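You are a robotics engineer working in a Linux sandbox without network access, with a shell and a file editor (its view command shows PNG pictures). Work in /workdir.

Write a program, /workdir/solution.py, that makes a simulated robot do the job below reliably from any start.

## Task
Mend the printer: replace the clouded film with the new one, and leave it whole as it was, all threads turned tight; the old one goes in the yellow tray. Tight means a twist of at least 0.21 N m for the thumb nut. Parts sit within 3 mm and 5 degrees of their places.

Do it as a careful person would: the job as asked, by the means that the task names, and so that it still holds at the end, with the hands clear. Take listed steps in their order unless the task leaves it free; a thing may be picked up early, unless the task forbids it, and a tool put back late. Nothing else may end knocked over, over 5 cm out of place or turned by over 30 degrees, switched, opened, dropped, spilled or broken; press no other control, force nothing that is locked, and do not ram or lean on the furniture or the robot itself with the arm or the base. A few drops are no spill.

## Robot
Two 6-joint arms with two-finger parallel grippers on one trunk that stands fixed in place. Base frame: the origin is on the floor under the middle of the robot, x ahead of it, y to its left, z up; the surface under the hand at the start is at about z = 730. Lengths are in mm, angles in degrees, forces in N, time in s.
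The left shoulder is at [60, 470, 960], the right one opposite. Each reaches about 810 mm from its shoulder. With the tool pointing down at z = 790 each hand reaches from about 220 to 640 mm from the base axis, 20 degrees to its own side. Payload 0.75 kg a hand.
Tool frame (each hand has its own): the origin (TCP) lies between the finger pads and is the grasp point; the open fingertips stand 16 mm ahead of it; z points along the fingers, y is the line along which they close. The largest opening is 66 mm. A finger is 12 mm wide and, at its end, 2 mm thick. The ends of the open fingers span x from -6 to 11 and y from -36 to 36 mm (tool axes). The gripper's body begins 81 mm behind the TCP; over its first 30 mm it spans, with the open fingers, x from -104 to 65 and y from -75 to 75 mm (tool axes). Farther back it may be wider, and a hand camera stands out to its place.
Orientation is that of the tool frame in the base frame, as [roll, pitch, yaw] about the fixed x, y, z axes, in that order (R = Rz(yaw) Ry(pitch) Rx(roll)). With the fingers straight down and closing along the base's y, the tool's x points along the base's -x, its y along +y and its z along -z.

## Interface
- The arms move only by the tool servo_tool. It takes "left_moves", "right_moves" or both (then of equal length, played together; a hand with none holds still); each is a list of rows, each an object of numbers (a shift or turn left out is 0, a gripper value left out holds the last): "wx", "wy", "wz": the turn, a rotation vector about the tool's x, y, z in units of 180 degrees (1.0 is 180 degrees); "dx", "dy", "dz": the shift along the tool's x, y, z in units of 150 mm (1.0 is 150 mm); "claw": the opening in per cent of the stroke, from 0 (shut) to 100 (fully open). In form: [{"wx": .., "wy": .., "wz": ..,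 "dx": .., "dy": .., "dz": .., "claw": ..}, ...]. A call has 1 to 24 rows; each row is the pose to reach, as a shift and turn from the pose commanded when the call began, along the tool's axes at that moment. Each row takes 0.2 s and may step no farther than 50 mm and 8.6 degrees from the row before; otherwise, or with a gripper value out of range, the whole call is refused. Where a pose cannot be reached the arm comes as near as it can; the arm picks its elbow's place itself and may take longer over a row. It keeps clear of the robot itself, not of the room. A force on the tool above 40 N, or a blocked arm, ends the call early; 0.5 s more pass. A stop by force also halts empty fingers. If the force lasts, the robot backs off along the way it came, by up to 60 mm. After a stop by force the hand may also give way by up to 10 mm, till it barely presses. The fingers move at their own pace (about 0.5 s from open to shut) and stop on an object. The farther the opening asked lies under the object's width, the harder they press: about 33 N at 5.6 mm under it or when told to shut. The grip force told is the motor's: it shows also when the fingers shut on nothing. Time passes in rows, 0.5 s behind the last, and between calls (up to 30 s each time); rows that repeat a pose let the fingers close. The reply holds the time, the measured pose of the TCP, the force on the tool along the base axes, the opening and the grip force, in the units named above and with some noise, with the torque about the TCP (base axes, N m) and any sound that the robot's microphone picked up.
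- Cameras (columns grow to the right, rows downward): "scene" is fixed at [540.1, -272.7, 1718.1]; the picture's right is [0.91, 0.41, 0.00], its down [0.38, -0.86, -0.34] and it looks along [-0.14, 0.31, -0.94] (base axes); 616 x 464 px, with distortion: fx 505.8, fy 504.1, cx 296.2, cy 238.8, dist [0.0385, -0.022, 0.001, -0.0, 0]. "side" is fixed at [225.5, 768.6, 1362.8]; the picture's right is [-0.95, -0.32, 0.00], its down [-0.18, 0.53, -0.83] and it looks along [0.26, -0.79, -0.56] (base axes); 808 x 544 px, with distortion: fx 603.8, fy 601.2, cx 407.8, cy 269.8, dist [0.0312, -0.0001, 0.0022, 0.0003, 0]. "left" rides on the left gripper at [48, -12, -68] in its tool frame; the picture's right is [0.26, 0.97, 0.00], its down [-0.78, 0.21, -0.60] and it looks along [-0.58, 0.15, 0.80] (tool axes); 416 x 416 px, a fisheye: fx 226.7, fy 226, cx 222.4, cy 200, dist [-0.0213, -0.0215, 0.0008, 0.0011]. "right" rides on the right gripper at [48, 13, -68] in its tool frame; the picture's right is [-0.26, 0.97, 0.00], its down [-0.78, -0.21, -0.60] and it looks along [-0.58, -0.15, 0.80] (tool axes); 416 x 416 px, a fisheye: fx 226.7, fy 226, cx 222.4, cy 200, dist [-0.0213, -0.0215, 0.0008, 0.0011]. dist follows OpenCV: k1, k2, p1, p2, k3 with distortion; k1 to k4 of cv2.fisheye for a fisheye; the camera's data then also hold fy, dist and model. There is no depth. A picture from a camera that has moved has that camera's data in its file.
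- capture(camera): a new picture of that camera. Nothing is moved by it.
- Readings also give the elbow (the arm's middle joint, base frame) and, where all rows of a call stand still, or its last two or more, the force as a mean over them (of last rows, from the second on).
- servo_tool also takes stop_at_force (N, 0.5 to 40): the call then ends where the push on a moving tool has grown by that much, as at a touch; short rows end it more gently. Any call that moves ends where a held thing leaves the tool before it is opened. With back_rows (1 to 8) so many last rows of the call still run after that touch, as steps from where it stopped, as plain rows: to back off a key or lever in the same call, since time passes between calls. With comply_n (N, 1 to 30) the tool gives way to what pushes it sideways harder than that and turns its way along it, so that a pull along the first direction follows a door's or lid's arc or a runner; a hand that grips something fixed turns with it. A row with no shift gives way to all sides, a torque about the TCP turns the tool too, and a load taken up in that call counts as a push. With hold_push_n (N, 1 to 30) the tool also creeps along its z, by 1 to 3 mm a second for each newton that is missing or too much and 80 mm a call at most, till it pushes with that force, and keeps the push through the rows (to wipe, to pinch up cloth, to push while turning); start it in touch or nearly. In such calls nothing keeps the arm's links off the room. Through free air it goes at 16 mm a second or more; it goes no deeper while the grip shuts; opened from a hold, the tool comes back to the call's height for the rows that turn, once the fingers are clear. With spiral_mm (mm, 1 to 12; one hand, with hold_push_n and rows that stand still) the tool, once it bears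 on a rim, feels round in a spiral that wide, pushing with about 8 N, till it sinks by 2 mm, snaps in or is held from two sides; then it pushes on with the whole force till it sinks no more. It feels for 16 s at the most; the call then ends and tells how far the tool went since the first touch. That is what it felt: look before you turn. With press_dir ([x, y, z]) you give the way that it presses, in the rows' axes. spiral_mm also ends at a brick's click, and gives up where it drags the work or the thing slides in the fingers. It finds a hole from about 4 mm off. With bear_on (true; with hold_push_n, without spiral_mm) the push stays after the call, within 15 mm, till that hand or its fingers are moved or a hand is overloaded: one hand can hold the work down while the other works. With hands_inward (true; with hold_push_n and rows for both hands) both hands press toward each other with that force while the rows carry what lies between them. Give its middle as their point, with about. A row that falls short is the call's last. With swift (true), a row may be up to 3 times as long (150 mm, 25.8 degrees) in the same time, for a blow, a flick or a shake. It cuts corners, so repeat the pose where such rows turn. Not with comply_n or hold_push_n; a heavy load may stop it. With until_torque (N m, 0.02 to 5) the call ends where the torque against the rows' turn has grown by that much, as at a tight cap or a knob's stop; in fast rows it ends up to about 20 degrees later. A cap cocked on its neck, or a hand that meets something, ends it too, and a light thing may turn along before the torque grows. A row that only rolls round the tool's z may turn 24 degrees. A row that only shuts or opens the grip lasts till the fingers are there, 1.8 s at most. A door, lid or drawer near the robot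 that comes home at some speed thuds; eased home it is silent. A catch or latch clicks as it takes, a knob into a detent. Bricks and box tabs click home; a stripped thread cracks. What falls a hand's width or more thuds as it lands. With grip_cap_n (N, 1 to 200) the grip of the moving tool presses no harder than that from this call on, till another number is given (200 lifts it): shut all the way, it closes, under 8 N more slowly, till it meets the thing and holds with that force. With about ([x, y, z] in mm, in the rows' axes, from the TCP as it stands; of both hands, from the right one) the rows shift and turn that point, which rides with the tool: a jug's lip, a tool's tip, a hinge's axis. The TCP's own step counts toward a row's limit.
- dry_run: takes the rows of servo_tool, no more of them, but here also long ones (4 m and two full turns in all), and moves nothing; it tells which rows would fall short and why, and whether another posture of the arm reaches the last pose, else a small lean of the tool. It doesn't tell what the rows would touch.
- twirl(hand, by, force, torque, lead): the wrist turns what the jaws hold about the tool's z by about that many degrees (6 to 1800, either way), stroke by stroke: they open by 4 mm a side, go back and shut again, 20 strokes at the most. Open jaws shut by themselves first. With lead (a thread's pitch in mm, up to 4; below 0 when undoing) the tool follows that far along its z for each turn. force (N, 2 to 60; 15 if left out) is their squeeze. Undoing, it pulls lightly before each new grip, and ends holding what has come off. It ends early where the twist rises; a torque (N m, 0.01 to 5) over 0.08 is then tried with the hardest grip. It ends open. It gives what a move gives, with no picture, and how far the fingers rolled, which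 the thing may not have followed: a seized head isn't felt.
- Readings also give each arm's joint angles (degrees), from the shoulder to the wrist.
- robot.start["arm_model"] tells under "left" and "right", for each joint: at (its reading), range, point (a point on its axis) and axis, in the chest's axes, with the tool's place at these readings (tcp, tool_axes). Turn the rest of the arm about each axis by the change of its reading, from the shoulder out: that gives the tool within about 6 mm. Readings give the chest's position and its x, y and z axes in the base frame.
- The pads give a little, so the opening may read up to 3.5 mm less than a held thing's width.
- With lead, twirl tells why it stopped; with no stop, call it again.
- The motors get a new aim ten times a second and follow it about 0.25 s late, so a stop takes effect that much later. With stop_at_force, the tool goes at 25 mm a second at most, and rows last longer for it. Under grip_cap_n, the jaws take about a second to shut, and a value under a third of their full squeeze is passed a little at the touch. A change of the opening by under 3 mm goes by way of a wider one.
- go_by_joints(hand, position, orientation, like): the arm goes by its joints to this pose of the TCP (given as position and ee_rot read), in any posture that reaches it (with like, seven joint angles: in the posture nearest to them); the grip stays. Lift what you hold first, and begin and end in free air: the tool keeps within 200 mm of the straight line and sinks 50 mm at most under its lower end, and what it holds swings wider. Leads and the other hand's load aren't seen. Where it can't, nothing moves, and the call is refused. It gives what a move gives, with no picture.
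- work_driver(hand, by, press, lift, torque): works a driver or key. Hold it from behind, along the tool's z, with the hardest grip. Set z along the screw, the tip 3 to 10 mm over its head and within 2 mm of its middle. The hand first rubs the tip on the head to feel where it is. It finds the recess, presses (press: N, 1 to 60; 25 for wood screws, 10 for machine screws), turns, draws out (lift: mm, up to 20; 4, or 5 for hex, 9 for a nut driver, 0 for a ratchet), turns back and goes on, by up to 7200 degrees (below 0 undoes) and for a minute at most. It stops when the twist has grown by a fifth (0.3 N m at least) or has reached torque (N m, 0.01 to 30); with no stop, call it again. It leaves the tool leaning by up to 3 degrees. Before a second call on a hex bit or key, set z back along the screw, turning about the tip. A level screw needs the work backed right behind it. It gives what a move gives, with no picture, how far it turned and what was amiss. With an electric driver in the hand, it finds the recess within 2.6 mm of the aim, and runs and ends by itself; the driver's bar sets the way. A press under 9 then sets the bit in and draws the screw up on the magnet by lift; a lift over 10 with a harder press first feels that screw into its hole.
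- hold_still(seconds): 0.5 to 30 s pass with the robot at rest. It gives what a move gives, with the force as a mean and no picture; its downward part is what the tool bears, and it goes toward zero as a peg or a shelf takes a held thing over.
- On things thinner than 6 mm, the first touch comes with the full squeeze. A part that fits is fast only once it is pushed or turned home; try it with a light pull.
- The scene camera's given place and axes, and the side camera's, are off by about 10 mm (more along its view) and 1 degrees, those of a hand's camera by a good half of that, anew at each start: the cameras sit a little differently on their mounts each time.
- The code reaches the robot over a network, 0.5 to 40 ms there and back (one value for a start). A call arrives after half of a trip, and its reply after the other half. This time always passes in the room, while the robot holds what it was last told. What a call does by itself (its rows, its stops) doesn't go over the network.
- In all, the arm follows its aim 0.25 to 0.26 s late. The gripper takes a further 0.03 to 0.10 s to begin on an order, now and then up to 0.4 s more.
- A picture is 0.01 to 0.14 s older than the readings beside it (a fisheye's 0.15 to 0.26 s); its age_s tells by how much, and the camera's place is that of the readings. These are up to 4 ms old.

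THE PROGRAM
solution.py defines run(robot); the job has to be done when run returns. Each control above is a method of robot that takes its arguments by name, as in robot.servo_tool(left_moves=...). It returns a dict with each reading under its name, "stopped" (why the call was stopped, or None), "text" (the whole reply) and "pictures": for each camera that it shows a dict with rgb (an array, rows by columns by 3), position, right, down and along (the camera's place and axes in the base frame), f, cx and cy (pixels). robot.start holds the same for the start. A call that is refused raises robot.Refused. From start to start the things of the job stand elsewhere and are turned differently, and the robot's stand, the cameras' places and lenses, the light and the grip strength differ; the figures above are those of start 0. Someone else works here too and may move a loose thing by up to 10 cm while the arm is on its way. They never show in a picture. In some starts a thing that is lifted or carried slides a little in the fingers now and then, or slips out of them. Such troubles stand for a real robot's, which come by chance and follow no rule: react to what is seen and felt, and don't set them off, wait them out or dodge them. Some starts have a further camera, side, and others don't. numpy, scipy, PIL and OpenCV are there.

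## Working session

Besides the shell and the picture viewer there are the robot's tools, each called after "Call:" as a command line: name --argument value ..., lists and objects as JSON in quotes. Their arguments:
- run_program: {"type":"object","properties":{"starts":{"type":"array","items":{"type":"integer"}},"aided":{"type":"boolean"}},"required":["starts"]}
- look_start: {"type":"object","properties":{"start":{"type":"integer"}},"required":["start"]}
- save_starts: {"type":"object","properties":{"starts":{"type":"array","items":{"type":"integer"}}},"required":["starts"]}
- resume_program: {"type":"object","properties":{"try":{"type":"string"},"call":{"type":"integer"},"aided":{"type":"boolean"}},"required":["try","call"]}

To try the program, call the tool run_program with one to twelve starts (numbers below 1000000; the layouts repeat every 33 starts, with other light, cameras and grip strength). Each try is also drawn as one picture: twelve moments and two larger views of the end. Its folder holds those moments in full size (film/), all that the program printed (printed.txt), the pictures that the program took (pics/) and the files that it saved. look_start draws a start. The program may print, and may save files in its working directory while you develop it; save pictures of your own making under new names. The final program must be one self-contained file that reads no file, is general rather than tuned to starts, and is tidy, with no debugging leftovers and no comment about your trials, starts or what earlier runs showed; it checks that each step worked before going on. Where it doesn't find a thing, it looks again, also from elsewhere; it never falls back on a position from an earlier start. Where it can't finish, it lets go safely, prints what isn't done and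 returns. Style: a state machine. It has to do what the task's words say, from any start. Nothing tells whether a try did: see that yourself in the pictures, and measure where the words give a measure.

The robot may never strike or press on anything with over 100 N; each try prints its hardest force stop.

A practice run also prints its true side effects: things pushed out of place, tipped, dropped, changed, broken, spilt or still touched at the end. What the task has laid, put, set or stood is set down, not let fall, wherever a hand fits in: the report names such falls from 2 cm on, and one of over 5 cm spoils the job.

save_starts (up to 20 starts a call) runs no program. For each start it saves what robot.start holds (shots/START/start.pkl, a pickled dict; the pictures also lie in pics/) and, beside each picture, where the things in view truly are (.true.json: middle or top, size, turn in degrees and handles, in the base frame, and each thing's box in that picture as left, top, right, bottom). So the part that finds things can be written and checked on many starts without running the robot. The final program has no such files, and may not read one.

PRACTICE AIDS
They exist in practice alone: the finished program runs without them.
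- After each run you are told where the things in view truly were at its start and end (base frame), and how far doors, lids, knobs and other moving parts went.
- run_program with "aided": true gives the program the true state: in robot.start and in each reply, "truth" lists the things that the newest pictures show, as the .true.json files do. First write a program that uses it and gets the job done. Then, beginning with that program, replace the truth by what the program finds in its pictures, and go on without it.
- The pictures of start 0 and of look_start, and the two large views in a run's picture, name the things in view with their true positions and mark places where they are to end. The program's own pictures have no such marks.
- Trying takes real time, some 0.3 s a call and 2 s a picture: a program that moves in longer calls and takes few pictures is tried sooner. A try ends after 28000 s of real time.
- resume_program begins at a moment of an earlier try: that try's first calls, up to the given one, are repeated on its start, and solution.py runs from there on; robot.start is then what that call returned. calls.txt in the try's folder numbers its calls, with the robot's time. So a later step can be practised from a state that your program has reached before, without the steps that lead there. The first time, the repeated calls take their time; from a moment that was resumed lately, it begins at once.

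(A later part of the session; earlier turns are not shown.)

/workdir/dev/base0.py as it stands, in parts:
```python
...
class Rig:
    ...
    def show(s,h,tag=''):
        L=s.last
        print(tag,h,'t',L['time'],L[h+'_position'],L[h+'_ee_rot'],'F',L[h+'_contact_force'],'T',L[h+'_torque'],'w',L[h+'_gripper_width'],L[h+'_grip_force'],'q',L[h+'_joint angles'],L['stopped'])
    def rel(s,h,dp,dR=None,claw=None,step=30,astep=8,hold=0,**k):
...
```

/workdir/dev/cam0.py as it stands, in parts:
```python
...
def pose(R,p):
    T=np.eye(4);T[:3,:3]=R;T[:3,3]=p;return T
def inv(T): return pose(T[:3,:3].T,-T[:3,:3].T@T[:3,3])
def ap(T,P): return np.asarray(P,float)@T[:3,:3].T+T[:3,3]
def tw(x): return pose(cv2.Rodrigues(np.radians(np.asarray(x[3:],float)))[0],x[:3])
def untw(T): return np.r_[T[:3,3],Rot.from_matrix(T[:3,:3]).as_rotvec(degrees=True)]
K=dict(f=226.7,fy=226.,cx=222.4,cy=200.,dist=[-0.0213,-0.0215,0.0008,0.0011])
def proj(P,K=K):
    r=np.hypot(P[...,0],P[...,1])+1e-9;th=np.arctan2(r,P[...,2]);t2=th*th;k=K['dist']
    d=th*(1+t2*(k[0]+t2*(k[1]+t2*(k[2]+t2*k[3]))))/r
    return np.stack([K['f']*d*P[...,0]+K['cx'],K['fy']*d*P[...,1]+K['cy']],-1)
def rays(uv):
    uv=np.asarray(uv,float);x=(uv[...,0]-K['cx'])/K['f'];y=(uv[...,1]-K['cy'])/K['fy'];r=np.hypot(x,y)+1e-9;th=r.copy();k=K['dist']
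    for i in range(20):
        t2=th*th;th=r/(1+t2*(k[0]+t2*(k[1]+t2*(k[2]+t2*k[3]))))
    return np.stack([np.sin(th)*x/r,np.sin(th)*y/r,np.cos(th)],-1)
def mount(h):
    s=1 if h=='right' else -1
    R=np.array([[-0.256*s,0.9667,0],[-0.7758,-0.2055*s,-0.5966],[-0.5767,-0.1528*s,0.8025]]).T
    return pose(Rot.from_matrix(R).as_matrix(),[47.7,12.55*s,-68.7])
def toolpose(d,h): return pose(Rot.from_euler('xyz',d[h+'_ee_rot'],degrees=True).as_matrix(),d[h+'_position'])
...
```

View /workdir/tmp/m.png

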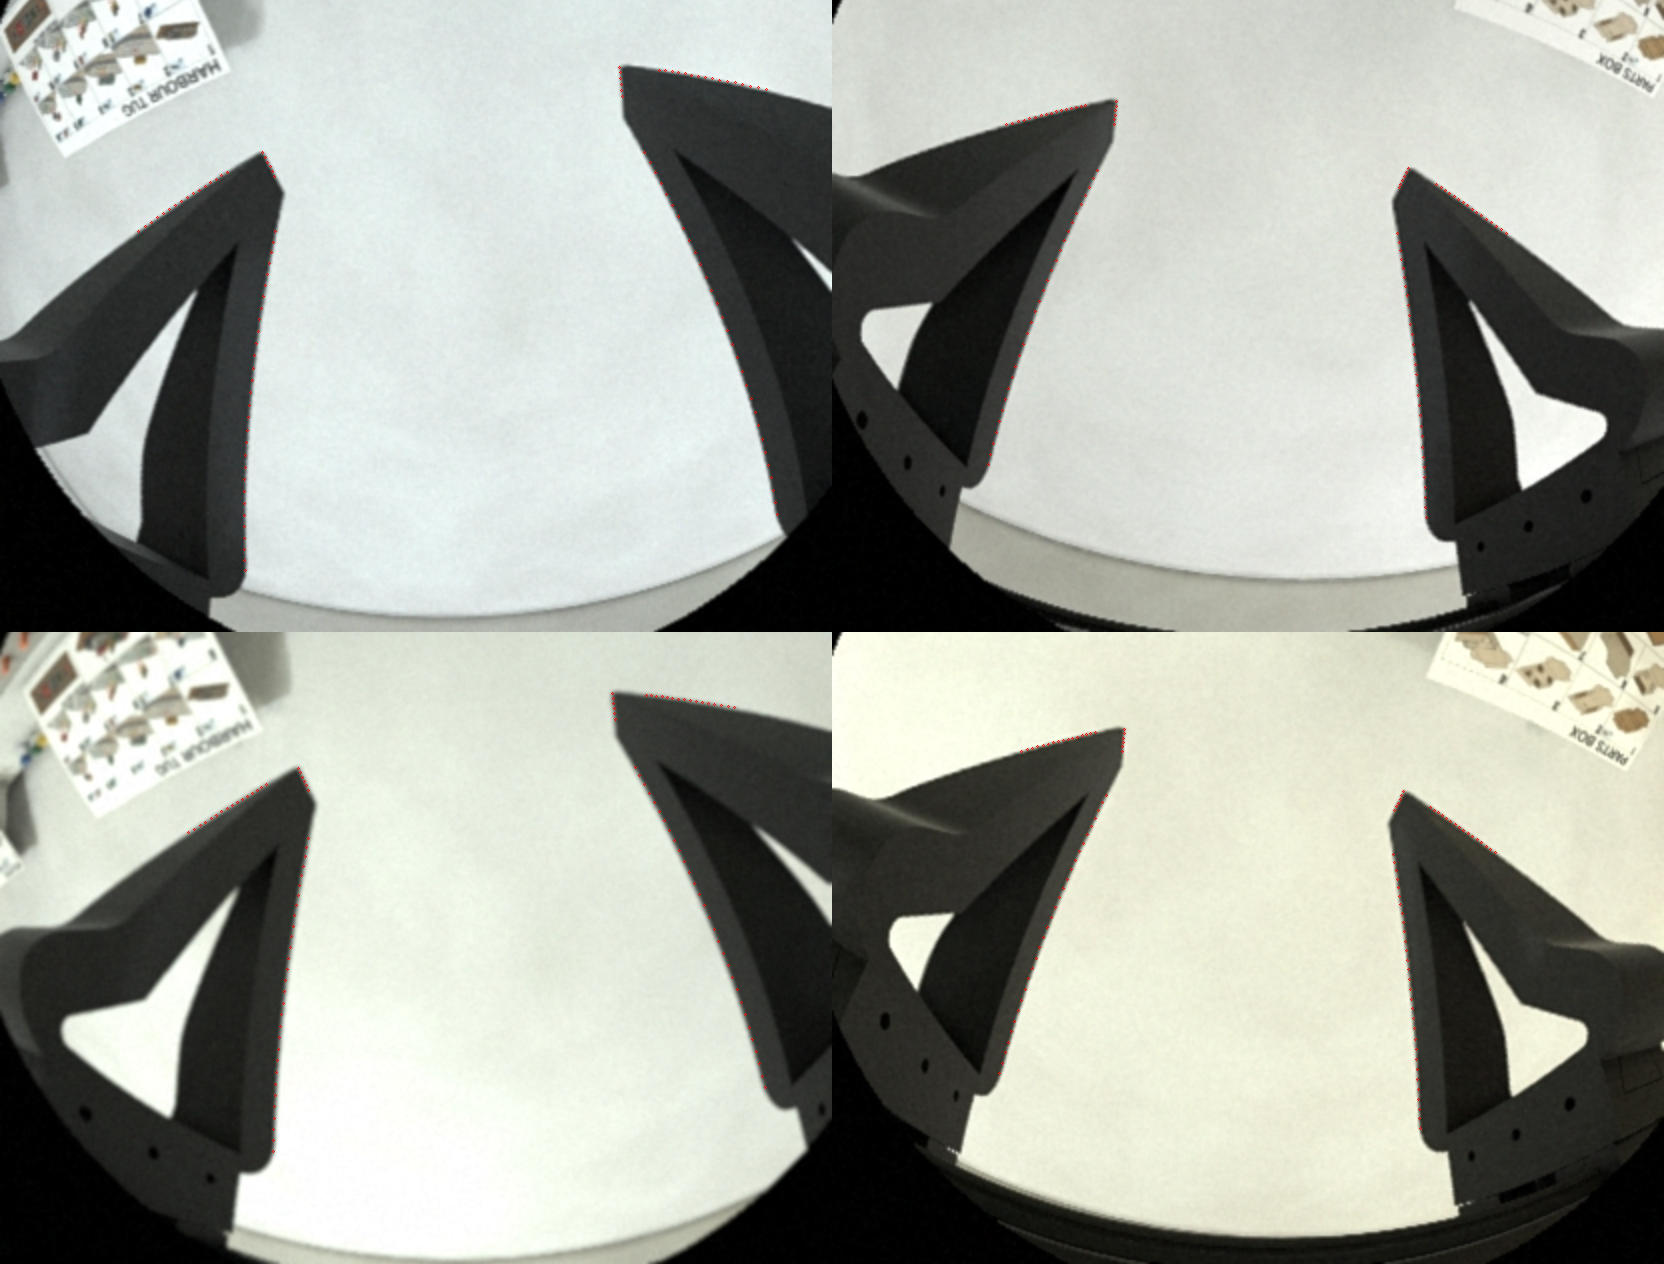

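```bash
cd /workdir; cat > dev/vis0.py <<'E'
from cam0 import *
class Shape:
    """prisms: (outline ccw, z0, z1, material)"""
    def __init__(s,*prisms):
        N=[];D=[];first=[];E=[];M=[];own=[]
        for k,(xy,z0,z1,m) in enumerate(prisms):
            xy=np.asarray(xy,float);n=len(xy);t=np.roll(xy,-1,0)-xy
            nn=np.c_[t[:,1],-t[:,0]]/np.linalg.norm(t,axis=1)[:,None]
            first.append(len(N));N+=[[a,b,0] for a,b in nn]+[[0,0,1],[0,0,-1]];D+=list((nn*xy).sum(1))+[z1,-z0];M.append(m)
            lo=np.c_[xy,[z0]*n];hi=np.c_[xy,[z1]*n]
            E+=[np.stack([lo,np.roll(lo,-1,0)],1),np.stack([hi,np.roll(hi,-1,0)],1),np.stack([lo,hi],1)];own+=[k]*3*n
        s.N=np.array(N,float);s.D=np.array(D,float);s.first=np.array(first);s.E=np.concatenate(E);s.M=np.array(M);s.own=np.array(own)
    def cast(s,T,V):
        o=inv(T)[:3,3];den=(V@T[:3,:3])@s.N.T;den[np.abs(den)<1e-9]=1e-9
        t=(s.D-s.N@o)/den
        a=np.maximum.reduceat(np.where(den<0,t,-np.inf),s.first,1);b=np.minimum.reduceat(np.where(den>0,t,np.inf),s.first,1)
        a[(a>b)|(a<0)]=np.inf;k=a.argmin(1)
        return a[np.arange(len(V)),k],s.M[k]
OTHER,RED,BLUE,BLACK,CREAM,STEEL,WHITE,GREEN,YELLOW,HIDE=range(10)
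def box(x0,x1,y0,y1,z0,z1,m): return ([(x0,y0),(x1,y0),(x1,y1),(x0,y1)],z0,z1,m)
def gon(x,y,r,z0,z1,m,n=12,ph=0):
    a=np.arange(n)*2*np.pi/n+ph;return (np.c_[x+r*np.cos(a),y+r*np.sin(a)],z0,z1,m)
def ring(X,Y,x,y,z0,z1,m): return [box(-X,-x,-Y,Y,z0,z1,m),box(x,X,-Y,Y,z0,z1,m),box(-x,x,y,Y,z0,z1,m),box(-x,x,-Y,-y,z0,z1,m)]
def cast(scene,V):
    d=np.full(len(V),np.inf);m=np.zeros(len(V),int)
    for sh,T in scene:
        a,b=sh.cast(T,V);k=a<d;d[k]=a[k];m[k]=b[k]
    return d,m
LUMA=np.ones(3)/3
FEAT=np.zeros((10,10,3))
def _f(a,bs,w):
    for b in bs: FEAT[a,b]=w;FEAT[b,a]=-np.array(w)
_f(RED,[OTHER,BLUE,BLACK,CREAM,STEEL,WHITE,GREEN,YELLOW],[1,-1,0])
_f(BLUE,[OTHER,BLACK,CREAM,STEEL,WHITE,GREEN,YELLOW],[-.4,-.6,1])
_f(BLACK,[OTHER,CREAM,STEEL,WHITE,GREEN,YELLOW],-LUMA)
_f(GREEN,[STEEL,WHITE],[-1,1,0])
yy,xx=np.mgrid[:416,:416]
FING=[np.array([[12,-.5,17],[-2,-.5,17],[12,3,17],[-2,3,17],[19,19.5,-21],[-15,19.5,-21],[19,2,-21],[-17,2,-21]]),
      np.array([[19,19.5,-21],[-15,19.5,-21],[19,2,-21],[-17,2,-21],[30,28,-42],[-25,28,-42],[-29,6,-62],[30,6,-62]]),
      np.array([[30,26,-38],[-25,26,-38],[30,45,-48],[-25,45,-48],[30,45,-90],[-30,45,-90],[30,6,-90],[-30,6,-90],[-29,6,-56],[30,6,-56]])]
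def free(M,w):
    m=(np.hypot(xx-K['cx'],yy-K['cy'])<228).astype(np.uint8);m[:2]=m[-2:]=0;m[:,:2]=m[:,-2:]=0
    Ti=inv(M);f=np.linspace(0,1,8)[:,None,None,None]
    for s in (-1,1):
        for P in FING:
            P=(P+[0,w/2,0])*[1,s,1];Q=(P[:,None]*f+P[None]*(1-f)).reshape(-1,3);Q=ap(Ti,Q);Q=Q[Q[:,2]>3]
            cv2.fillConvexPoly(m,cv2.convexHull(np.round(proj(Q)).astype(np.int32)),0)
    return cv2.distanceTransform(m,cv2.DIST_L2,3)
def look(im,q): return cv2.remap(im,q[...,0].astype(np.float32),q[...,1].astype(np.float32),cv2.INTER_LINEAR)
def samples(sh,T,scene,fr,gap=5):
    E=ap(T,sh.E);Z=np.maximum(np.linalg.norm(E.mean(1),axis=1),40)
    n=np.round(np.linalg.norm(E[:,1]-E[:,0],axis=1)*K['f']/Z/gap+.2).astype(int)
    e=np.repeat(np.arange(len(n)),n);f=(np.arange(len(e))-np.repeat(np.cumsum(n)-n,n)+.5)/n[e]
    t=E[e,1]-E[e,0];P=E[e,0]+t*f[:,None];u=proj(P)
    ok=(P[:,2]>5)&(look(fr,u[None])[0]>4);e,f,t,P,u=e[ok],f[ok],t[ok],P[ok],u[ok]
    t=proj(P+t*1e-4)-u;t/=np.linalg.norm(t,axis=1)[:,None]+1e-12;nn=np.c_[t[:,1],-t[:,0]]
    off=np.array([-2.5,-.15,.15,2.5]);d,m=cast(scene,rays(u[:,None]+nn[:,None]*off[:,None]).reshape(-1,3));d=d.reshape(-1,4);m=m.reshape(-1,4)
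    W=FEAT[m[:,1],m[:,2]]
    ok=(np.abs(d[:,1:3].min(1)-np.linalg.norm(P,axis=1))<2)&W.any(1)&(m[:,0]==m[:,1])&(m[:,2]==m[:,3])
    return e[ok],f[ok],u[ok],nn[ok],W[ok],m[ok,1:3]
def search(im,fr,u,n,W,L):
    t=np.arange(-L-3,L+3.01,.5);q=u[:,None]+n[:,None]*t[:,None];c=look(im,q);f=(c*W[:,None]).sum(2);lum=c.mean(2)
    g=(f[:,:-4]-f[:,4:])*(look(fr,q)[:,2:-2]>2);t=t[2:-2];rel=g/(np.maximum(lum[:,:-4],lum[:,4:])+15)
    pk=(g[:,4:-4]>=g[:,3:-5])&(g[:,4:-4]>g[:,5:-3])
    sc=pk*rel[:,4:-4]*np.exp(-.5*(t[4:-4]/L)**2);k=sc.argmax(1)+4;i=np.arange(len(u));j=k[:,None]+np.arange(-4,5)
    w=np.maximum(g[i[:,None],j]-.5*g[i,k][:,None],1e-6);tt=(w*t[j]).sum(1)/w.sum(1)
    return u+n*tt[:,None],(sc.max(1)>0)&(rel[i,k]>.08)
def gn(X,T,q,n,c,prior=None,it=4):
    for _ in range(it):
        P=ap(T,X);u=proj(P);r=((u-q)*n).sum(1)
        G=np.stack([((proj(P+d*.01)-u)*n).sum(1)*100 for d in np.eye(3)],1);J=np.c_[G,np.cross(P,G)*np.pi/180]
        w=1/(1+(r/c)**2)**2/max(c,.5)**2;H=J.T@(J*w[:,None]);b=J.T@(w*r)
        if prior is not None:
            T0,S=prior;H=H+np.diag(1/S**2);b=b+untw(T@inv(T0))/S**2
        T=tw(-np.linalg.solve(H+1e-6*np.eye(6),b))@T
    return T,r
def classes(rgb):
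    im=cv2.GaussianBlur(rgb.astype(np.float32),(0,0),.8);R,G,B=cv2.split(im)
    g=(G-R>.2*G+4)&(G>B+4)
    if g.sum()>500: im=im*(np.array([80,135,108])/np.percentile(im[g],70,axis=0)).astype(np.float32)
    R,G,B=cv2.split(im);lab=np.full(R.shape,OTHER,np.uint8);lum=im.mean(2)
    lab[lum<55]=BLACK;lab[(G-R>.22*G+3)&(G>B)]=GREEN;lab[(np.minimum(R,G)-B>.14*G)&(lum>120)&(R<1.12*G)]=CREAM
    lab[np.minimum(R,G)-B>.42*G+4]=YELLOW;lab[B-np.maximum(R,G)>.2*B+5]=BLUE;lab[R-np.maximum(G,B)>.4*R+6]=RED
    return im,lab
def acquire(sh,T,lab,fr):
    u=np.stack([xx[::5,::5].ravel(),yy[::5,::5].ravel()],1);V=rays(u);d,m=sh.cast(T,V);k=np.isin(m,[RED,BLUE,CREAM,BLACK]);V=V[k];m=m[k]
    w=(1/np.sqrt(np.bincount(m)[m]));best=(-1e9,None)
    for a in np.arange(-9,9.1,1.):
        for b in np.arange(-9,9.1,1.):
            for c in (-5,0,5):
                D=tw([0,0,0,a,b,c]);p=np.clip(np.round(proj(ap(D,V))).astype(int),0,415)
                s=(w*np.where(fr[p[:,1],p[:,0]]>0,lab[p[:,1],p[:,0]]==m,.5)).sum()
                if s>best[0]: best=(s,D)
    return best[1]@T
def fit(sh,T,im,fr,others=(),Ls=(12,9,6,4,3,2,2)):
    T0=T
    for L in Ls:
        e,f,u,n,W,m=samples(sh,T,[(sh,T)]+list(others),fr);q,ok=search(im,fr,u,n,W,L)
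        X=sh.E[e,0]+(sh.E[e,1]-sh.E[e,0])*f[:,None]
        T,r=gn(X[ok],T,q[ok],n[ok],L/2,(T0,np.array([10,10,10,4,4,4.])))
    return T,(e[ok],f[ok],q[ok],n[ok],r,m[ok]),(abs(r)<1).sum()/len(e)
def draw(rgb,sh,T,fr,A,s=2):
    o=cv2.resize(rgb[...,::-1],None,fx=s,fy=s,interpolation=cv2.INTER_CUBIC)
    cs,_=cv2.findContours(cv2.resize((fr>0).astype(np.uint8),None,fx=s,fy=s),cv2.RETR_LIST,1);cv2.drawContours(o,cs,-1,(255,0,255))
    e,f,q,n,r,m=A
    for a,b,c in zip(q,n,r):
        p=a*s+(s-1)/2;cv2.line(o,tuple(np.round(p*16).astype(int)),tuple(np.round((p+b*c*s*5)*16).astype(int)),(0,255,255) if abs(c)<1 else (0,0,255),1,16,4)
    return o
E
cat > dev/ba.py <<'E'
import sys;sys.path.insert(0,'dev')
from vis0 import *
D=dict(fx=47,fy=70,ix=37,iy=60,ear=14,wx=37,wy=60,cz=1.,tab=18,tabin=48,t0=83,t1=111,ty=18,nr=14.,dx0=73,dx1=117,dy=107,bx0=73,bx1=117,by=107,tz=155,px=48,py=98,tab0=68,tabz=20)
def model(d):
    d=type('D',(),d)
    return Shape(*ring(d.fx,d.fy,d.ix,d.iy,6,32,BLACK),box(-d.ear,d.ear,d.fy,98,6,32,BLACK),box(-d.ear,d.ear,-98,-d.fy,6,32,BLACK),
      *ring(d.px,d.py,d.wx,d.wy,0,6,BLUE),box(-d.tab0,-d.tabin,-d.tab,d.tab,0,d.tabz,BLUE),box(-d.wx,d.wx,-d.wy,d.wy,-1,d.cz,CREAM),
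      gon(0,86,d.nr,32,52,RED,24),gon(0,-86,d.nr,32,52,RED,24),box(d.t0,d.t1,-d.ty,d.ty,0,d.tz,BLACK),box(66,84,-18,18,118,148,HIDE),box(76,84,-6,6,0,155,HIDE),
      box(-d.dx0,d.dx1,-d.dy,d.dy,-3,0,STEEL),box(-d.bx0,d.bx1,-d.by,d.by,-60,-3,WHITE),box(-230,160,-400,165,-61,-60,GREEN),
      *[box(x-7,x+7,y-7,y+7,-60,-3,HIDE) for x in (-66.5,110.5) for y in (-100.5,100.5)])
x=pickle.load(open('tmp/finger.pkl','rb'));V=[]
for k,st in enumerate((1,3,7)):
    for f in sorted(glob.glob(f'runs/004_start{st}/snap*.pkl')):
        d=pickle.load(open(f,'rb'));h=d['cam']
        if d['tag']!='view': continue
        c=[t for t in d['truth'] if t['name']=='vat frame'][0]['centre'];W=pose(np.eye(3),[c[0],c[1],790])
        M=tw([0,0,-3,0,0,0])@mount(h)@tw(x[18:].reshape(6,6)[2*k+(h=='left')]);fr=free(M,66);im,lab=classes(d['pic']['rgb'])
        Tt=toolpose(d['read'],h);T=acquire(model(D),inv(Tt@M)@W,lab,fr);T,A,q=fit(model(D),T,im,fr)
        V.append(dict(f=f,h=h,st=st,M=M,fr=fr,im=im,T=T,A=A,q=q,W=W,Tt=Tt,rgb=d['pic']['rgb'],read=d['read']))
print(np.round([v['q'] for v in V],2))
names=list(D)
for it,L in enumerate((6,5,4,3,3,2,2,2)):
    sh=model(D);dE=[model({**D,n:D[n]+1}).E-sh.E for n in names];H=np.eye(len(names))*2;b=np.zeros(len(names))
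    for v in V:
        v['T'],v['A'],v['q']=fit(sh,v['T'],v['im'],v['fr'],Ls=(L,L));e,f,q,n,r,m=v['A']
        if v['q']<(.2 if it<3 else .5): continue
        X=sh.E[e,0]+(sh.E[e,1]-sh.E[e,0])*f[:,None];P=ap(v['T'],X);u=proj(P);r=((u-q)*n).sum(1)
        G=np.stack([((proj(P+d*.01)-u)*n).sum(1)*100 for d in np.eye(3)],1);J=np.c_[G,np.cross(P,G)*np.pi/180]
        Jd=np.stack([((G@v['T'][:3,:3])*(E[e,0]+(E[e,1]-E[e,0])*f[:,None])).sum(1) for E in dE],1)
        w=1/(1+(r/(L/2))**2);J*=w[:,None];Jd*=w[:,None];r=r*w
        Jd-=J@np.linalg.lstsq(J,Jd,rcond=None)[0];H+=Jd.T@Jd;b+=Jd.T@r
    dx=-np.linalg.solve(H,b)
    for n,a in zip(names,dx): D[n]+=a
    print(L,np.median([v['q'] for v in V]))
print({n:round(float(D[n]),2) for n in names});print(np.round([v['q'] for v in V],2))
sh=model(D);o=[draw(v['rgb'],sh,v['T'],v['fr'],v['A']) for v in [V[i] for i in (46,48,50,74)]]
cv2.imwrite('tmp/m.png',np.vstack([np.hstack(o[:2]),np.hstack(o[2:])]))
pickle.dump([{k:v[k] for k in v if k not in('im','fr','rgb')} for v in V],open('tmp/ba.pkl','wb'))
E
time python3 dev/ba.py
```

```text
[0.43 0.5  0.56 0.57 0.66 0.46 0.45 0.49 0.54 0.11 0.48 0.48 0.66 0.41 0.47 0.48 0.53 0.5  0.41 0.18 0.61 0.62 0.52 0.48 0.53 0.53 0.51 0.48 0.49 0.55 0.58 0.46 0.46 0.5  0.5  0.51 0.58 0.54 0.53
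 0.62 0.63 0.5  0.54 0.52 0.49 0.59 0.6  0.55 0.61 0.51 0.44 0.53 0.61 0.49 0.61 0.46 0.51 0.39 0.53 0.46 0.56 0.46 0.55 0.5  0.19 0.65 0.53 0.52 0.47 0.56 0.65 0.54 0.46 0.49 0.6  0.44 0.42 0.53
 0.52 0.44 0.49 0.53 0.46 0.47 0.45 0.51 0.57 0.57 0.55 0.56 0.56 0.59 0.62 0.5  0.43 0.49 0.59 0.45 0.42 0.3  0.46 0.38 0.46 0.44 0.48 0.43 0.47 0.6  0.58 0.49 0.51 0.6  0.54 0.58 0.65 0.54 0.41
 0.5  0.57 0.45 0.38 0.58 0.58 0.43 0.54 0.48 0.39 0.45 0.48 0.47 0.47 0.76]
6 0.4992581602373887
5 0.7617851337372543
4 0.8122388192406864
3 0.8106448010345031
3 0.8134684630011733
2 0.8054886469473617
2 0.7997036868197618
2 0.8091038591038591
{'fx': 46.39, 'fy': 73.77, 'ix': 39.19, 'iy': 64.74, 'ear': 13.82, 'wx': 38.37, 'wy': 64.89, 'cz': -1.6, 'tab': 16.62, 'tabin': 48.6, 't0': 92.99, 't1': 111.35, 'ty': 21.65, 'nr': 13.56, 'dx0': 70.4, 'dx1': 114.47, 'dy': 104.67, 'bx0': 71.99, 'bx1': 117.0, 'by': 105.78, 'tz': 154.63, 'px': 47.85, 'py': 97.93, 'tab0': 67.66, 'tabz': 19.17}
[0.82 0.87 0.93 0.84 0.77 0.87 0.8  0.81 0.73 0.2  0.91 0.97 0.84 0.83 0.83 0.96 0.94 0.89 0.81 0.29 0.74 0.88 0.79 0.79 0.79 0.77 0.77 0.75 0.79 0.81 0.76 0.67 0.75 0.77 0.76 0.87 0.88 0.92 0.91
 0.9  0.91 0.6  0.54 0.77 0.78 0.93 0.96 0.83 0.81 0.89 0.8  0.82 0.79 0.73 0.92 0.94 0.85 0.92 0.9  0.92 0.92 0.94 0.86 0.77 0.18 0.95 0.81 0.91 0.85 0.83 0.8  0.87 0.77 0.77 0.78 0.72 0.92 0.94
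 0.75 0.86 0.78 0.91 0.9  0.93 0.89 0.71 0.53 0.84 0.79 0.87 0.84 0.76 0.69 0.81 0.68 0.72 0.76 0.7  0.75 0.92 0.75 0.74 0.78 0.84 0.76 0.91 0.79 0.66 0.66 0.76 0.76 0.87 0.84 0.82 0.75 0.8  0.77
 0.7  0.72 0.65 0.86 0.89 0.71 0.78 0.77 0.88 0.81 0.91 0.88 0.68 0.53 0.87]
real	1m29.240s
user	2m31.765s
sys	0m11.481s
```

View /workdir/tmp/m.png

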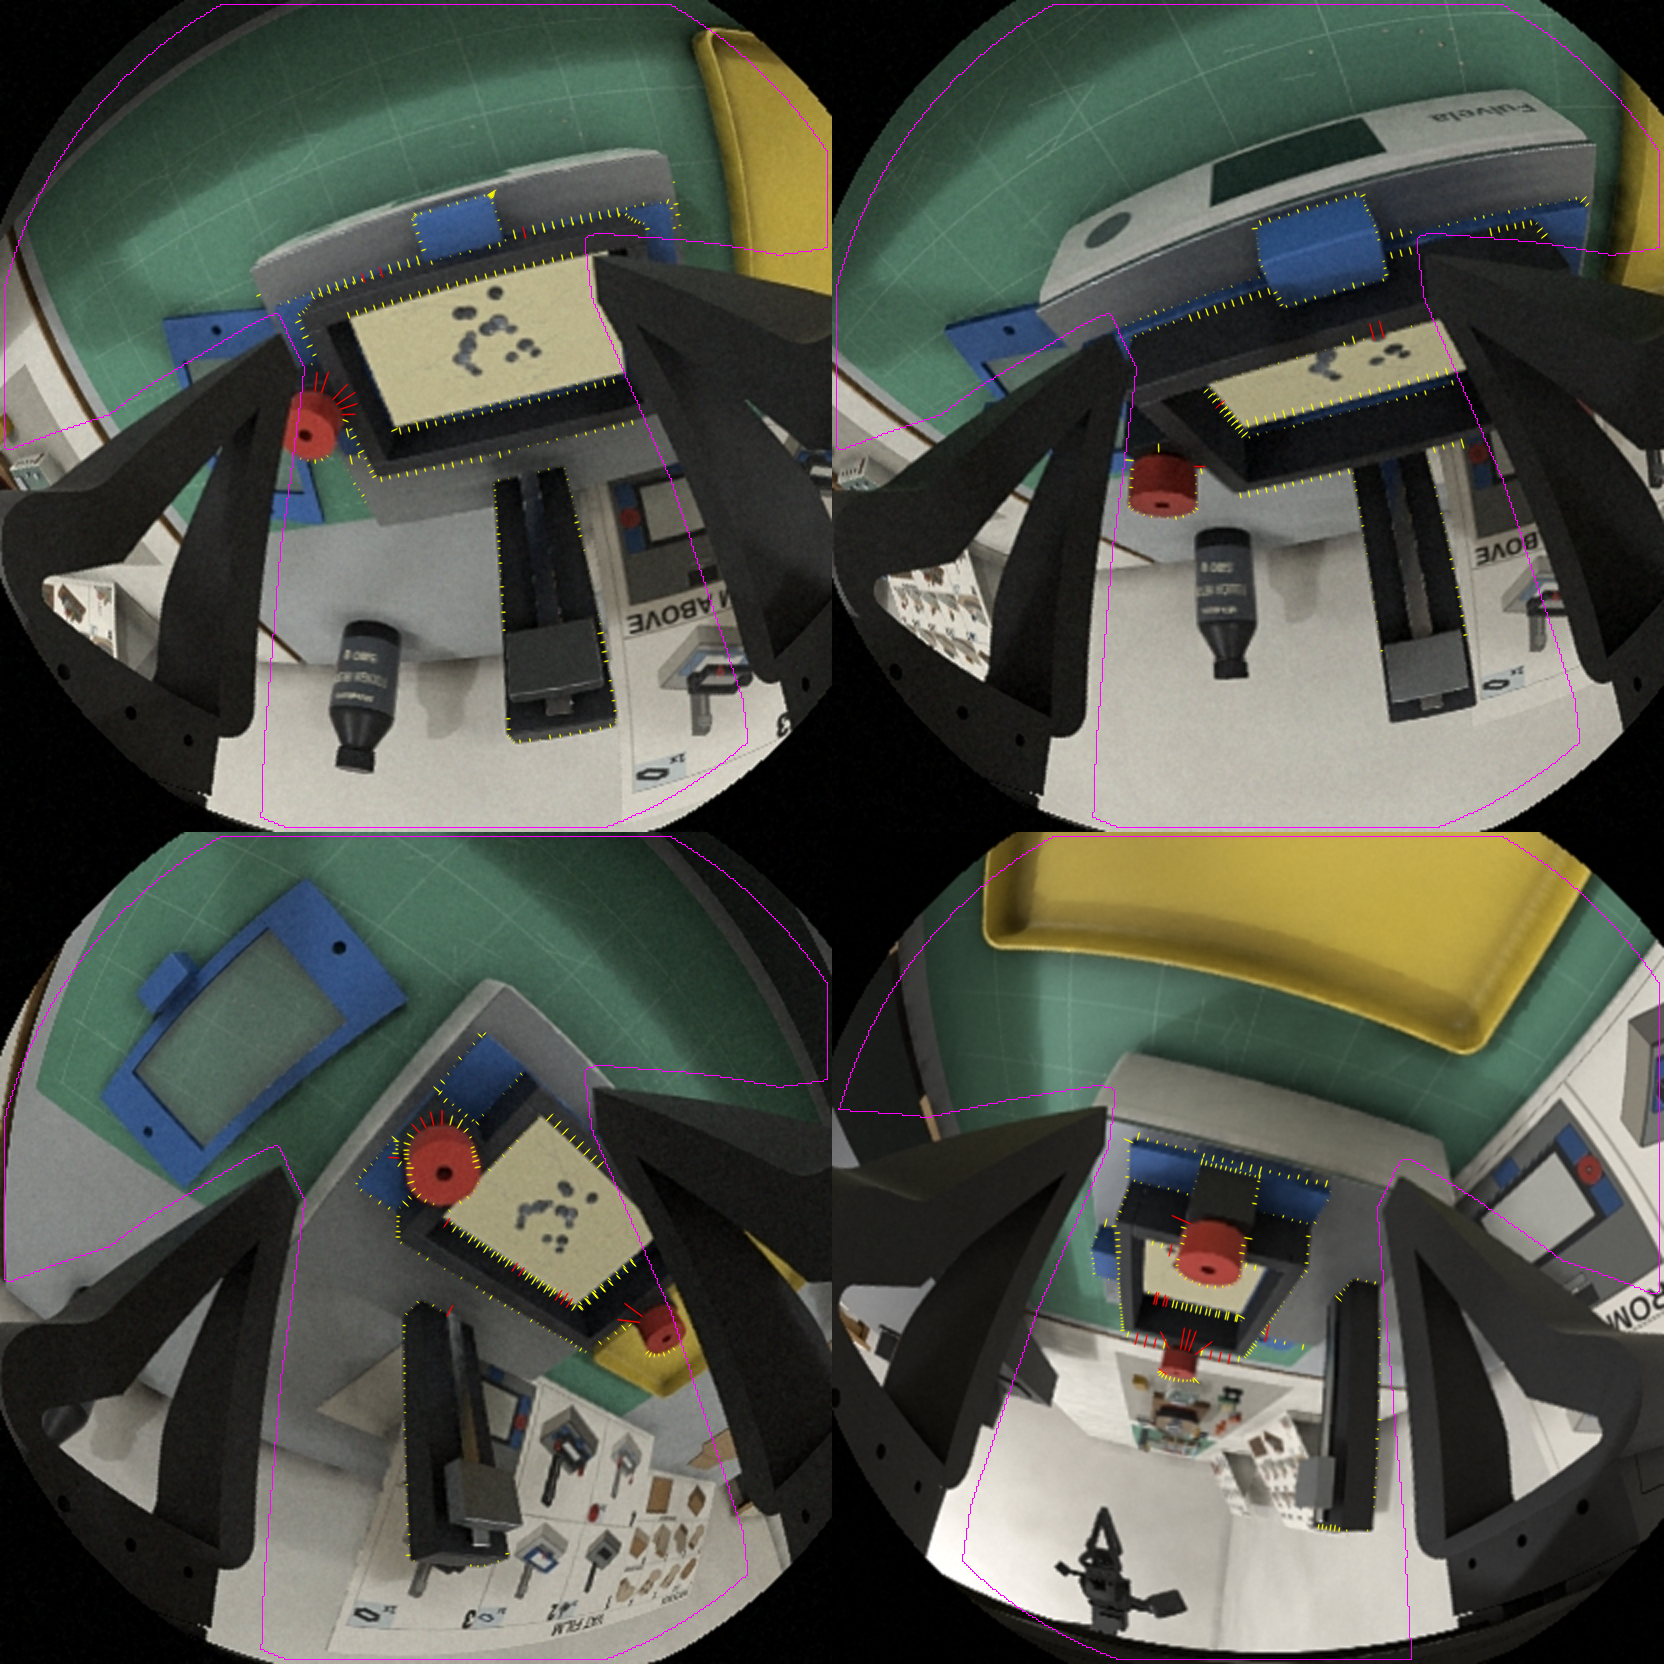

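```bash
cd /workdir; export OMP_NUM_THREADS=1 OPENBLAS_NUM_THREADS=1; python3 - <<'E'
s=open('dev/ba.py').read()
s=s.replace("D=dict(fx=47,fy=70,ix=37,iy=60,ear=14,wx=37,wy=60,cz=1.,tab=18,tabin=48,t0=83,t1=111,ty=18,nr=14.,dx0=73,dx1=117,dy=107,bx0=73,bx1=117,by=107,tz=155,px=48,py=98,tab0=68,tabz=20)","D=dict(fx=47,fy=74,ix=39,iy=65,ear=14,wx=39,wy=65,cz=1.,tab=17,tabin=48,t0=93,t1=112,ty=22,nr=13.7,dx0=71,dx1=115,dy=105,bx0=73,bx1=117,by=107,tz=155,px=48,py=98,tab0=68,tabz=20,n0=35,n1=52,bz=-55,ft=32)")
s=s.replace("d.nr,32,52","d.nr,d.n0,d.n1").replace("-60,-3,WHITE)","d.bz,-3,WHITE)").replace("box(66,84,-18,18,118,148,HIDE),box(76,84,-6,6,0,155,HIDE)","box(76,94,-18,18,118,148,HIDE),box(86,94,-6,6,0,155,HIDE)").replace("-1,d.cz,CREAM","-5,d.cz,CREAM").replace("6,32,BLACK","6,d.ft,BLACK")
s=s.replace("dx=-np.linalg.solve(H,b)","dx=-np.linalg.solve(H,b);D['cz']=max(D['cz'],.3-dx[names.index('cz')])")
open('dev/ba.py','w').write(s)
E
time python3 dev/ba.py | grep fx
cat > dev/kin0.py <<'E'
import sys;sys.path.insert(0,'dev')
from cam0 import *
def rz(a): return tw([0,0,0,0,0,a])
def ry(a): return tw([0,0,0,0,a,0])
def tr(*p): return pose(np.eye(3),p)
def fk(h,q):
    s=1 if h=='right' else -1
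    return tr(60,-470*s,960)@rz(s*q[0])@ry(q[1])@tr(59.55,0,300)@ry(q[2])@tr(0,0,300)@rz(s*q[3])@ry(q[4])@rz(s*q[5])@tr(0,0,199.7)
def Q(r,h): return np.delete(np.array(r[h+'_joint angles']),2)
if __name__=='__main__':
    V=[v for v in pickle.load(open('tmp/ba.pkl','rb')) if v['q']>.7]
    G=sorted({(v['st'],v['h']) for v in V})
    for g in G:
        e=np.array([np.r_[(v['Tt']-fk(v['h'],Q(v['read'],v['h'])))[:3,3],untw(inv(v['Tt'])@fk(v['h'],Q(v['read'],v['h'])))[3:]] for v in V if (v['st'],v['h'])==g]);print(g,'read-fk',e.mean(0),e.std(0))
        e=np.array([np.r_[(v['W']@inv(v['T'])@inv(v['M'])-v['Tt'])[:3,3],untw(v['W']@inv(v['T'])@inv(v['M'])@inv(v['Tt']))[3:]] for v in V if (v['st'],v['h'])==g]);print('    true-read',e.mean(0),e.std(0))
    for mode in (0,1,2,3):
        def res(x):
            R=[]
            for v in V:
                p=x[3+18*G.index((v['st'],v['h'])):][:18];q=Q(v['read'],v['h']);d=p[:6].copy()
                if mode>=1:
                    a=np.sin(np.radians(q[1]+11));b=np.sin(np.radians(q[1]+q[2]));c=np.sin(np.radians(q[1]+q[2]+q[4]))
                    d[1]+=p[6]*(a+.5*b+.1*c-1.1);d[2]+=p[7]*(b+.2*c-1);d[4]+=p[8]*c
                T=fk(v['h'],q+d)
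                if mode>=2: T=tr(*p[9:12])@T
                T=T@tw([x[0],0,x[1],0,x[2],0])
                if mode>=3: T=T@tw(p[12:18])
                E=untw(inv(T)@v['W']@inv(v['T'])@inv(v['M']));R.append(np.r_[T[:3,:3]@E[:3],3*T[:3,:3]@E[3:]])
            return np.r_[np.ravel(R),x*.3]
        o=least_squares(res,np.zeros(3+18*6),max_nfev=5);r=o.fun[:6*len(V)].reshape(-1,6)/[1,1,1,3,3,3]
        print(mode,'gauge',o.x[:3],'res',r.std(0));print(o.x[3:].reshape(6,18)[:,:[6,9,12,18][mode]])
E
time python3 dev/kin0.py
```

```text
{'fx': 46.71, 'fy': 73.9, 'ix': 38.84, 'iy': 64.51, 'ear': 13.84, 'wx': 37.82, 'wy': 63.61, 'cz': 0.63, 'tab': 16.52, 'tabin': 48.6, 't0': 92.54, 't1': 111.07, 'ty': 21.58, 'nr': 13.87, 'dx0': 70.11, 'dx1': 114.49, 'dy': 103.83, 'bx0': 71.52, 'bx1': 116.94, 'by': 105.83, 'tz': 154.09, 'px': 47.79, 'py': 97.86, 'tab0': 67.58, 'tabz': 18.62, 'n0': 35.62, 'n1': 50.93, 'bz': -58.47, 'ft': 30.62}
(1, 'left') read-fk [ 0.11  0.07 -0.14  0.02  0.04  0.08] [0.33 0.23 0.36 0.05 0.04 0.06]
    true-read [-3.52 -7.32  1.04  1.33 -4.39 -2.86] [0.96 1.56 1.92 0.66 0.22 0.85]
(1, 'right') read-fk [ 0.02 -0.06 -0.16  0.01  0.04 -0.04] [0.28 0.21 0.23 0.05 0.04 0.05]
    true-read [ 0.09 -1.9  -0.06 -0.24  0.34 -0.06] [1.94 3.46 2.78 0.42 0.72 1.29]
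(3, 'left') read-fk [ 0.14  0.03  0.05 -0.    0.07  0.07] [0.27 0.24 0.34 0.04 0.06 0.05]
    true-read [-2.18 -1.48  2.38 -1.7   0.45  1.51] [1.28 4.2  3.6  0.69 0.95 1.61]
(3, 'right') read-fk [-0.02  0.01 -0.02 -0.01  0.05 -0.03] [0.2  0.23 0.29 0.05 0.06 0.06]
    true-read [ 0.06 -4.74  1.35  1.26  3.29 -3.13] [2.68 4.96 3.76 0.6  0.89 1.75]
(7, 'left') read-fk [-0.01  0.01 -0.11  0.    0.04  0.05] [0.26 0.31 0.25 0.04 0.04 0.04]
    true-read [-2.61 -2.94  1.71 -2.36 -0.13  0.12] [1.79 3.56 3.62 0.57 0.96 1.74]
(7, 'right') read-fk [ 0.14 -0.03  0.    0.01  0.06 -0.04] [0.28 0.3  0.4  0.05 0.04 0.06]
    true-read [-2.82  0.69  4.45  3.36  2.   -2.77] [2.53 4.53 7.69 0.97 0.96 1.58]
0 gauge [-1.15  6.24 -0.38] res [1.72 3.31 4.04 0.65 0.81 1.37]
[[ 2.22 -0.17 -0.88 -4.26 -0.26 -1.56]
 [-0.2  -0.37 -0.63  0.17  1.56 -0.15]
 [-0.26 -1.27  0.54  1.64 -0.28  1.05]
 [-1.77 -0.41 -0.77  3.71  2.48  0.5 ]
 [-0.25 -1.62  1.14  2.   -1.07 -0.65]
 [-1.07 -1.6   1.    4.03 -0.34  1.98]]
1 gauge [-1.06  4.66 -0.39] res [1.66 3.27 3.9  0.62 0.79 1.37]
[[ 2.2   0.07 -0.88 -4.22 -0.38 -1.57 -0.33  0.09  0.97]
 [-0.2  -0.2  -0.48  0.17  1.3  -0.15  0.7  -0.11  0.1 ]
 [-0.25 -1.22  0.68  1.63 -0.47  1.05  0.58  0.84  0.44]
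 [-1.77 -0.3  -0.64  3.7   2.26  0.51 -0.5  -0.01  0.14]
 [-0.24 -1.47  1.2   1.98 -1.23 -0.64  0.59 -0.08 -0.05]
 [-1.06 -1.49  1.11  4.   -0.45  1.99  0.16  4.68  3.06]]
2 gauge [-1.19  3.82 -0.36] res [1.59 3.23 3.92 0.6  0.79 1.37]
[[ 2.17  0.22 -1.01 -4.24 -0.46 -1.59 -0.37  0.09  0.94 -0.64  0.39 -0.25]
 [-0.05 -0.23 -0.36  0.17  1.21  0.    0.7  -0.06  0.08  0.85 -0.74 -0.45]
 [-0.2  -1.06  0.5   1.61 -0.46  1.1   0.5   0.84  0.47 -0.22  0.8  -0.41]
 [-1.63 -0.34 -0.52  3.69  2.17  0.63 -0.48  0.03  0.11  0.9  -0.42 -0.55]
 [-0.19 -1.37  1.04  1.97 -1.19 -0.58  0.54 -0.06  0.   -0.27  0.65 -0.81]
 [-0.97 -1.03  0.43  3.98 -0.48  2.09 -0.06  4.49  3.17 -1.1  -2.55 -0.64]]
3 gauge [-1.    3.29 -0.29] res [1.62 3.18 3.91 0.57 0.79 1.37]
[[ 2.18  0.27 -1.07 -4.38 -0.5  -0.81 -0.36  0.07  0.97 -0.73  0.34 -0.29  0.18 -0.02  0.13  0.1   0.09  0.8 ]
 [-0.01 -0.17 -0.45  0.07  1.29  0.04  0.77 -0.14  0.13  0.86 -0.46 -0.45 -0.04 -0.55  0.59 -0.18 -0.01  0.03]
 [-0.17 -1.04  0.45  1.5  -0.34  0.58  0.56  0.89  0.44 -0.06  0.42 -0.26 -0.07  0.41  0.71  0.24 -0.01 -0.58]
 [-1.64 -0.34 -0.54  3.7   2.21  0.31 -0.48  0.01  0.12  0.99 -0.41 -0.56 -0.09 -0.03  0.68 -0.01 -0.1   0.31]
 [-0.16 -1.38  0.98  1.87 -1.06 -0.26  0.61 -0.08  0.01 -0.23  0.46 -0.71 -0.18  0.11  1.03  0.21 -0.02  0.27]
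 [-0.91 -1.06  0.58  3.97 -0.39  1.08 -0.07  4.72  3.11 -0.67 -2.16 -0.47 -0.78 -0.25  0.15 -0.38 -0.25  1.07]]
real	1m32.547s
user	1m21.997s
sys	0m10.346s

real	0m43.962s
user	0m43.756s
sys	0m0.061s
```

```bash
cd /workdir; cat > dev/base1.py <<'E'
import numpy as np, cv2, pickle, time
from scipy.spatial.transform import Rotation as Rot
def pose(R,p):
    T=np.eye(4);T[:3,:3]=R;T[:3,3]=p;return T
def inv(T): return pose(T[:3,:3].T,-T[:3,:3].T@T[:3,3])
def tw(x): return pose(cv2.Rodrigues(np.radians(np.asarray(x[3:],float)))[0],x[:3])
def untw(T): return np.r_[T[:3,3],Rot.from_matrix(T[:3,:3]).as_rotvec(degrees=True)]
def rz(a): return tw([0,0,0,0,0,a])
def ry(a): return tw([0,0,0,0,a,0])
def rx(a): return tw([0,0,0,a,0,0])
def tr(*p): return pose(np.eye(3),p)
DOWN=ry(180)
class Rig:
    def __init__(s,robot):
        s.r=robot; s.last=robot.start; s.n=0; s.log=[]
        s.cmd={h:s.pose(h) for h in ('left','right')}
    def pose(s,h): return pose(Rot.from_euler('xyz',s.last[h+'_ee_rot'],degrees=True).as_matrix(),s.last[h+'_position'])
    def read(s): return {k:v for k,v in s.last.items() if k not in('pictures','arm_model','truth')}
    def call(s,name,tag='',**k):
        r=getattr(s.r,name)(**k)
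        if 'left_position' in r: s.last=r
        s.log.append((name,tag,dict(s.cmd),s.read()));pickle.dump(s.log,open('log.pkl','wb'))
        return r
    def go(s,h,T,claw=None,step=30,astep=8,hold=2,tag='',**k):
        x=untw(inv(s.cmd[h])@T);n=max(1,int(np.ceil(max(np.linalg.norm(x[:3])/step,np.linalg.norm(x[3:])/astep))));n=min(n,24-hold);rows=[]
        for i in list(range(1,n+1))+[n]*hold:
            row=dict(zip(['dx','dy','dz','wx','wy','wz'],map(float,x*i/n/[150,150,150,180,180,180])))
            if claw is not None: row['claw']=claw
            rows.append(row)
        s.cmd[h]=T
        return s.call('servo_tool',h+tag,**{h+'_moves':rows},**k)
    def snap(s,cam,tag=''):
        r=s.r.capture(camera=cam)
        pickle.dump({'pic':r['pictures'][cam],'cam':cam,'tag':tag,'read':s.read(),'cmd':dict(s.cmd),'truth':r.get('truth')},open(f'snap{s.n:03d}.pkl','wb'))
        s.n+=1
        return r
E
cat dev/base1.py > solution.py; cat >> solution.py <<'E'
def run(robot):
    g=Rig(robot)
    T={t['name']:t for t in robot.start['truth'] if 'centre' in t}
    c=np.array(T['vat frame']['centre']); c[2]=790
    rng=np.random.default_rng(int(abs(c[0]+c[1])))
    g.go('left',tr(330,c[1]+380,1000)@DOWN)
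    for h,s in (('right',-1),('left',1)):
        g.go(h,tr(380,c[1]+s*330,1150)@ry(-65)@DOWN)
        for w in (100,75,50,35,20,10):
            g.go(h,g.cmd[h],claw=w,hold=3); g.snap(h,'finger')
        g.go(h,tr(*(c+[-80,s*100,200]))@DOWN,claw=100); g.snap(h,'view')
        views=[([-60,s*30,170],0,0,0),([-70,s*20,80],0,0,0),([-90,0,70],0,-25,0),([-70,s*60,120],-s*30,0,0),([-20,s*120,130],-s*60,0,0),([0,s*160,130],-s*90,0,0),([0,s*190,80],-s*90,-20,0),([0,s*160,160],-s*20,0,0),([0,s*86,100],0,0,0),([0,s*86,100],s*50,0,0),([0,s*86,100],s*100,0,0),([0,s*86,100],s*50,0,0),([0,s*86,100],0,0,0),([0,s*86,75],s*45,0,0),([0,s*86,200],0,0,0),([-20,s*220,160],0,0,0),([-90,s*220,120],-s*30,0,0),([-60,s*60,120],0,0,-s*25),([-60,s*60,120],0,-20,-s*20)]
        for p,yaw,pit,rol in views:
            g.go(h,tr(*(c+p))@rz(yaw)@ry(pit)@rx(rol)@DOWN,hold=4); g.snap(h,'view')
        B=tr(*(c+[-50,s*50,110]))@DOWN
        g.go(h,B)
        for ax in (2,0,1):
            for d in list(range(0,10,2))+list(range(10,-10,-2))+list(range(-10,1,2)):
                g.go(h,tr(*(np.eye(3)[ax]*d*(1.5 if ax==2 else .6)))@B,tag='sweep',hold=1)
        for i in range(3): g.call('hold_still',h+'hold',seconds=3)
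        g.go(h,tr(330,c[1]+s*380,1000)@DOWN)
    print(robot.dry_run(left_moves=[{'dx':0.1},{'dx':-3}])['text'])
E
```

```text
(no output)
```

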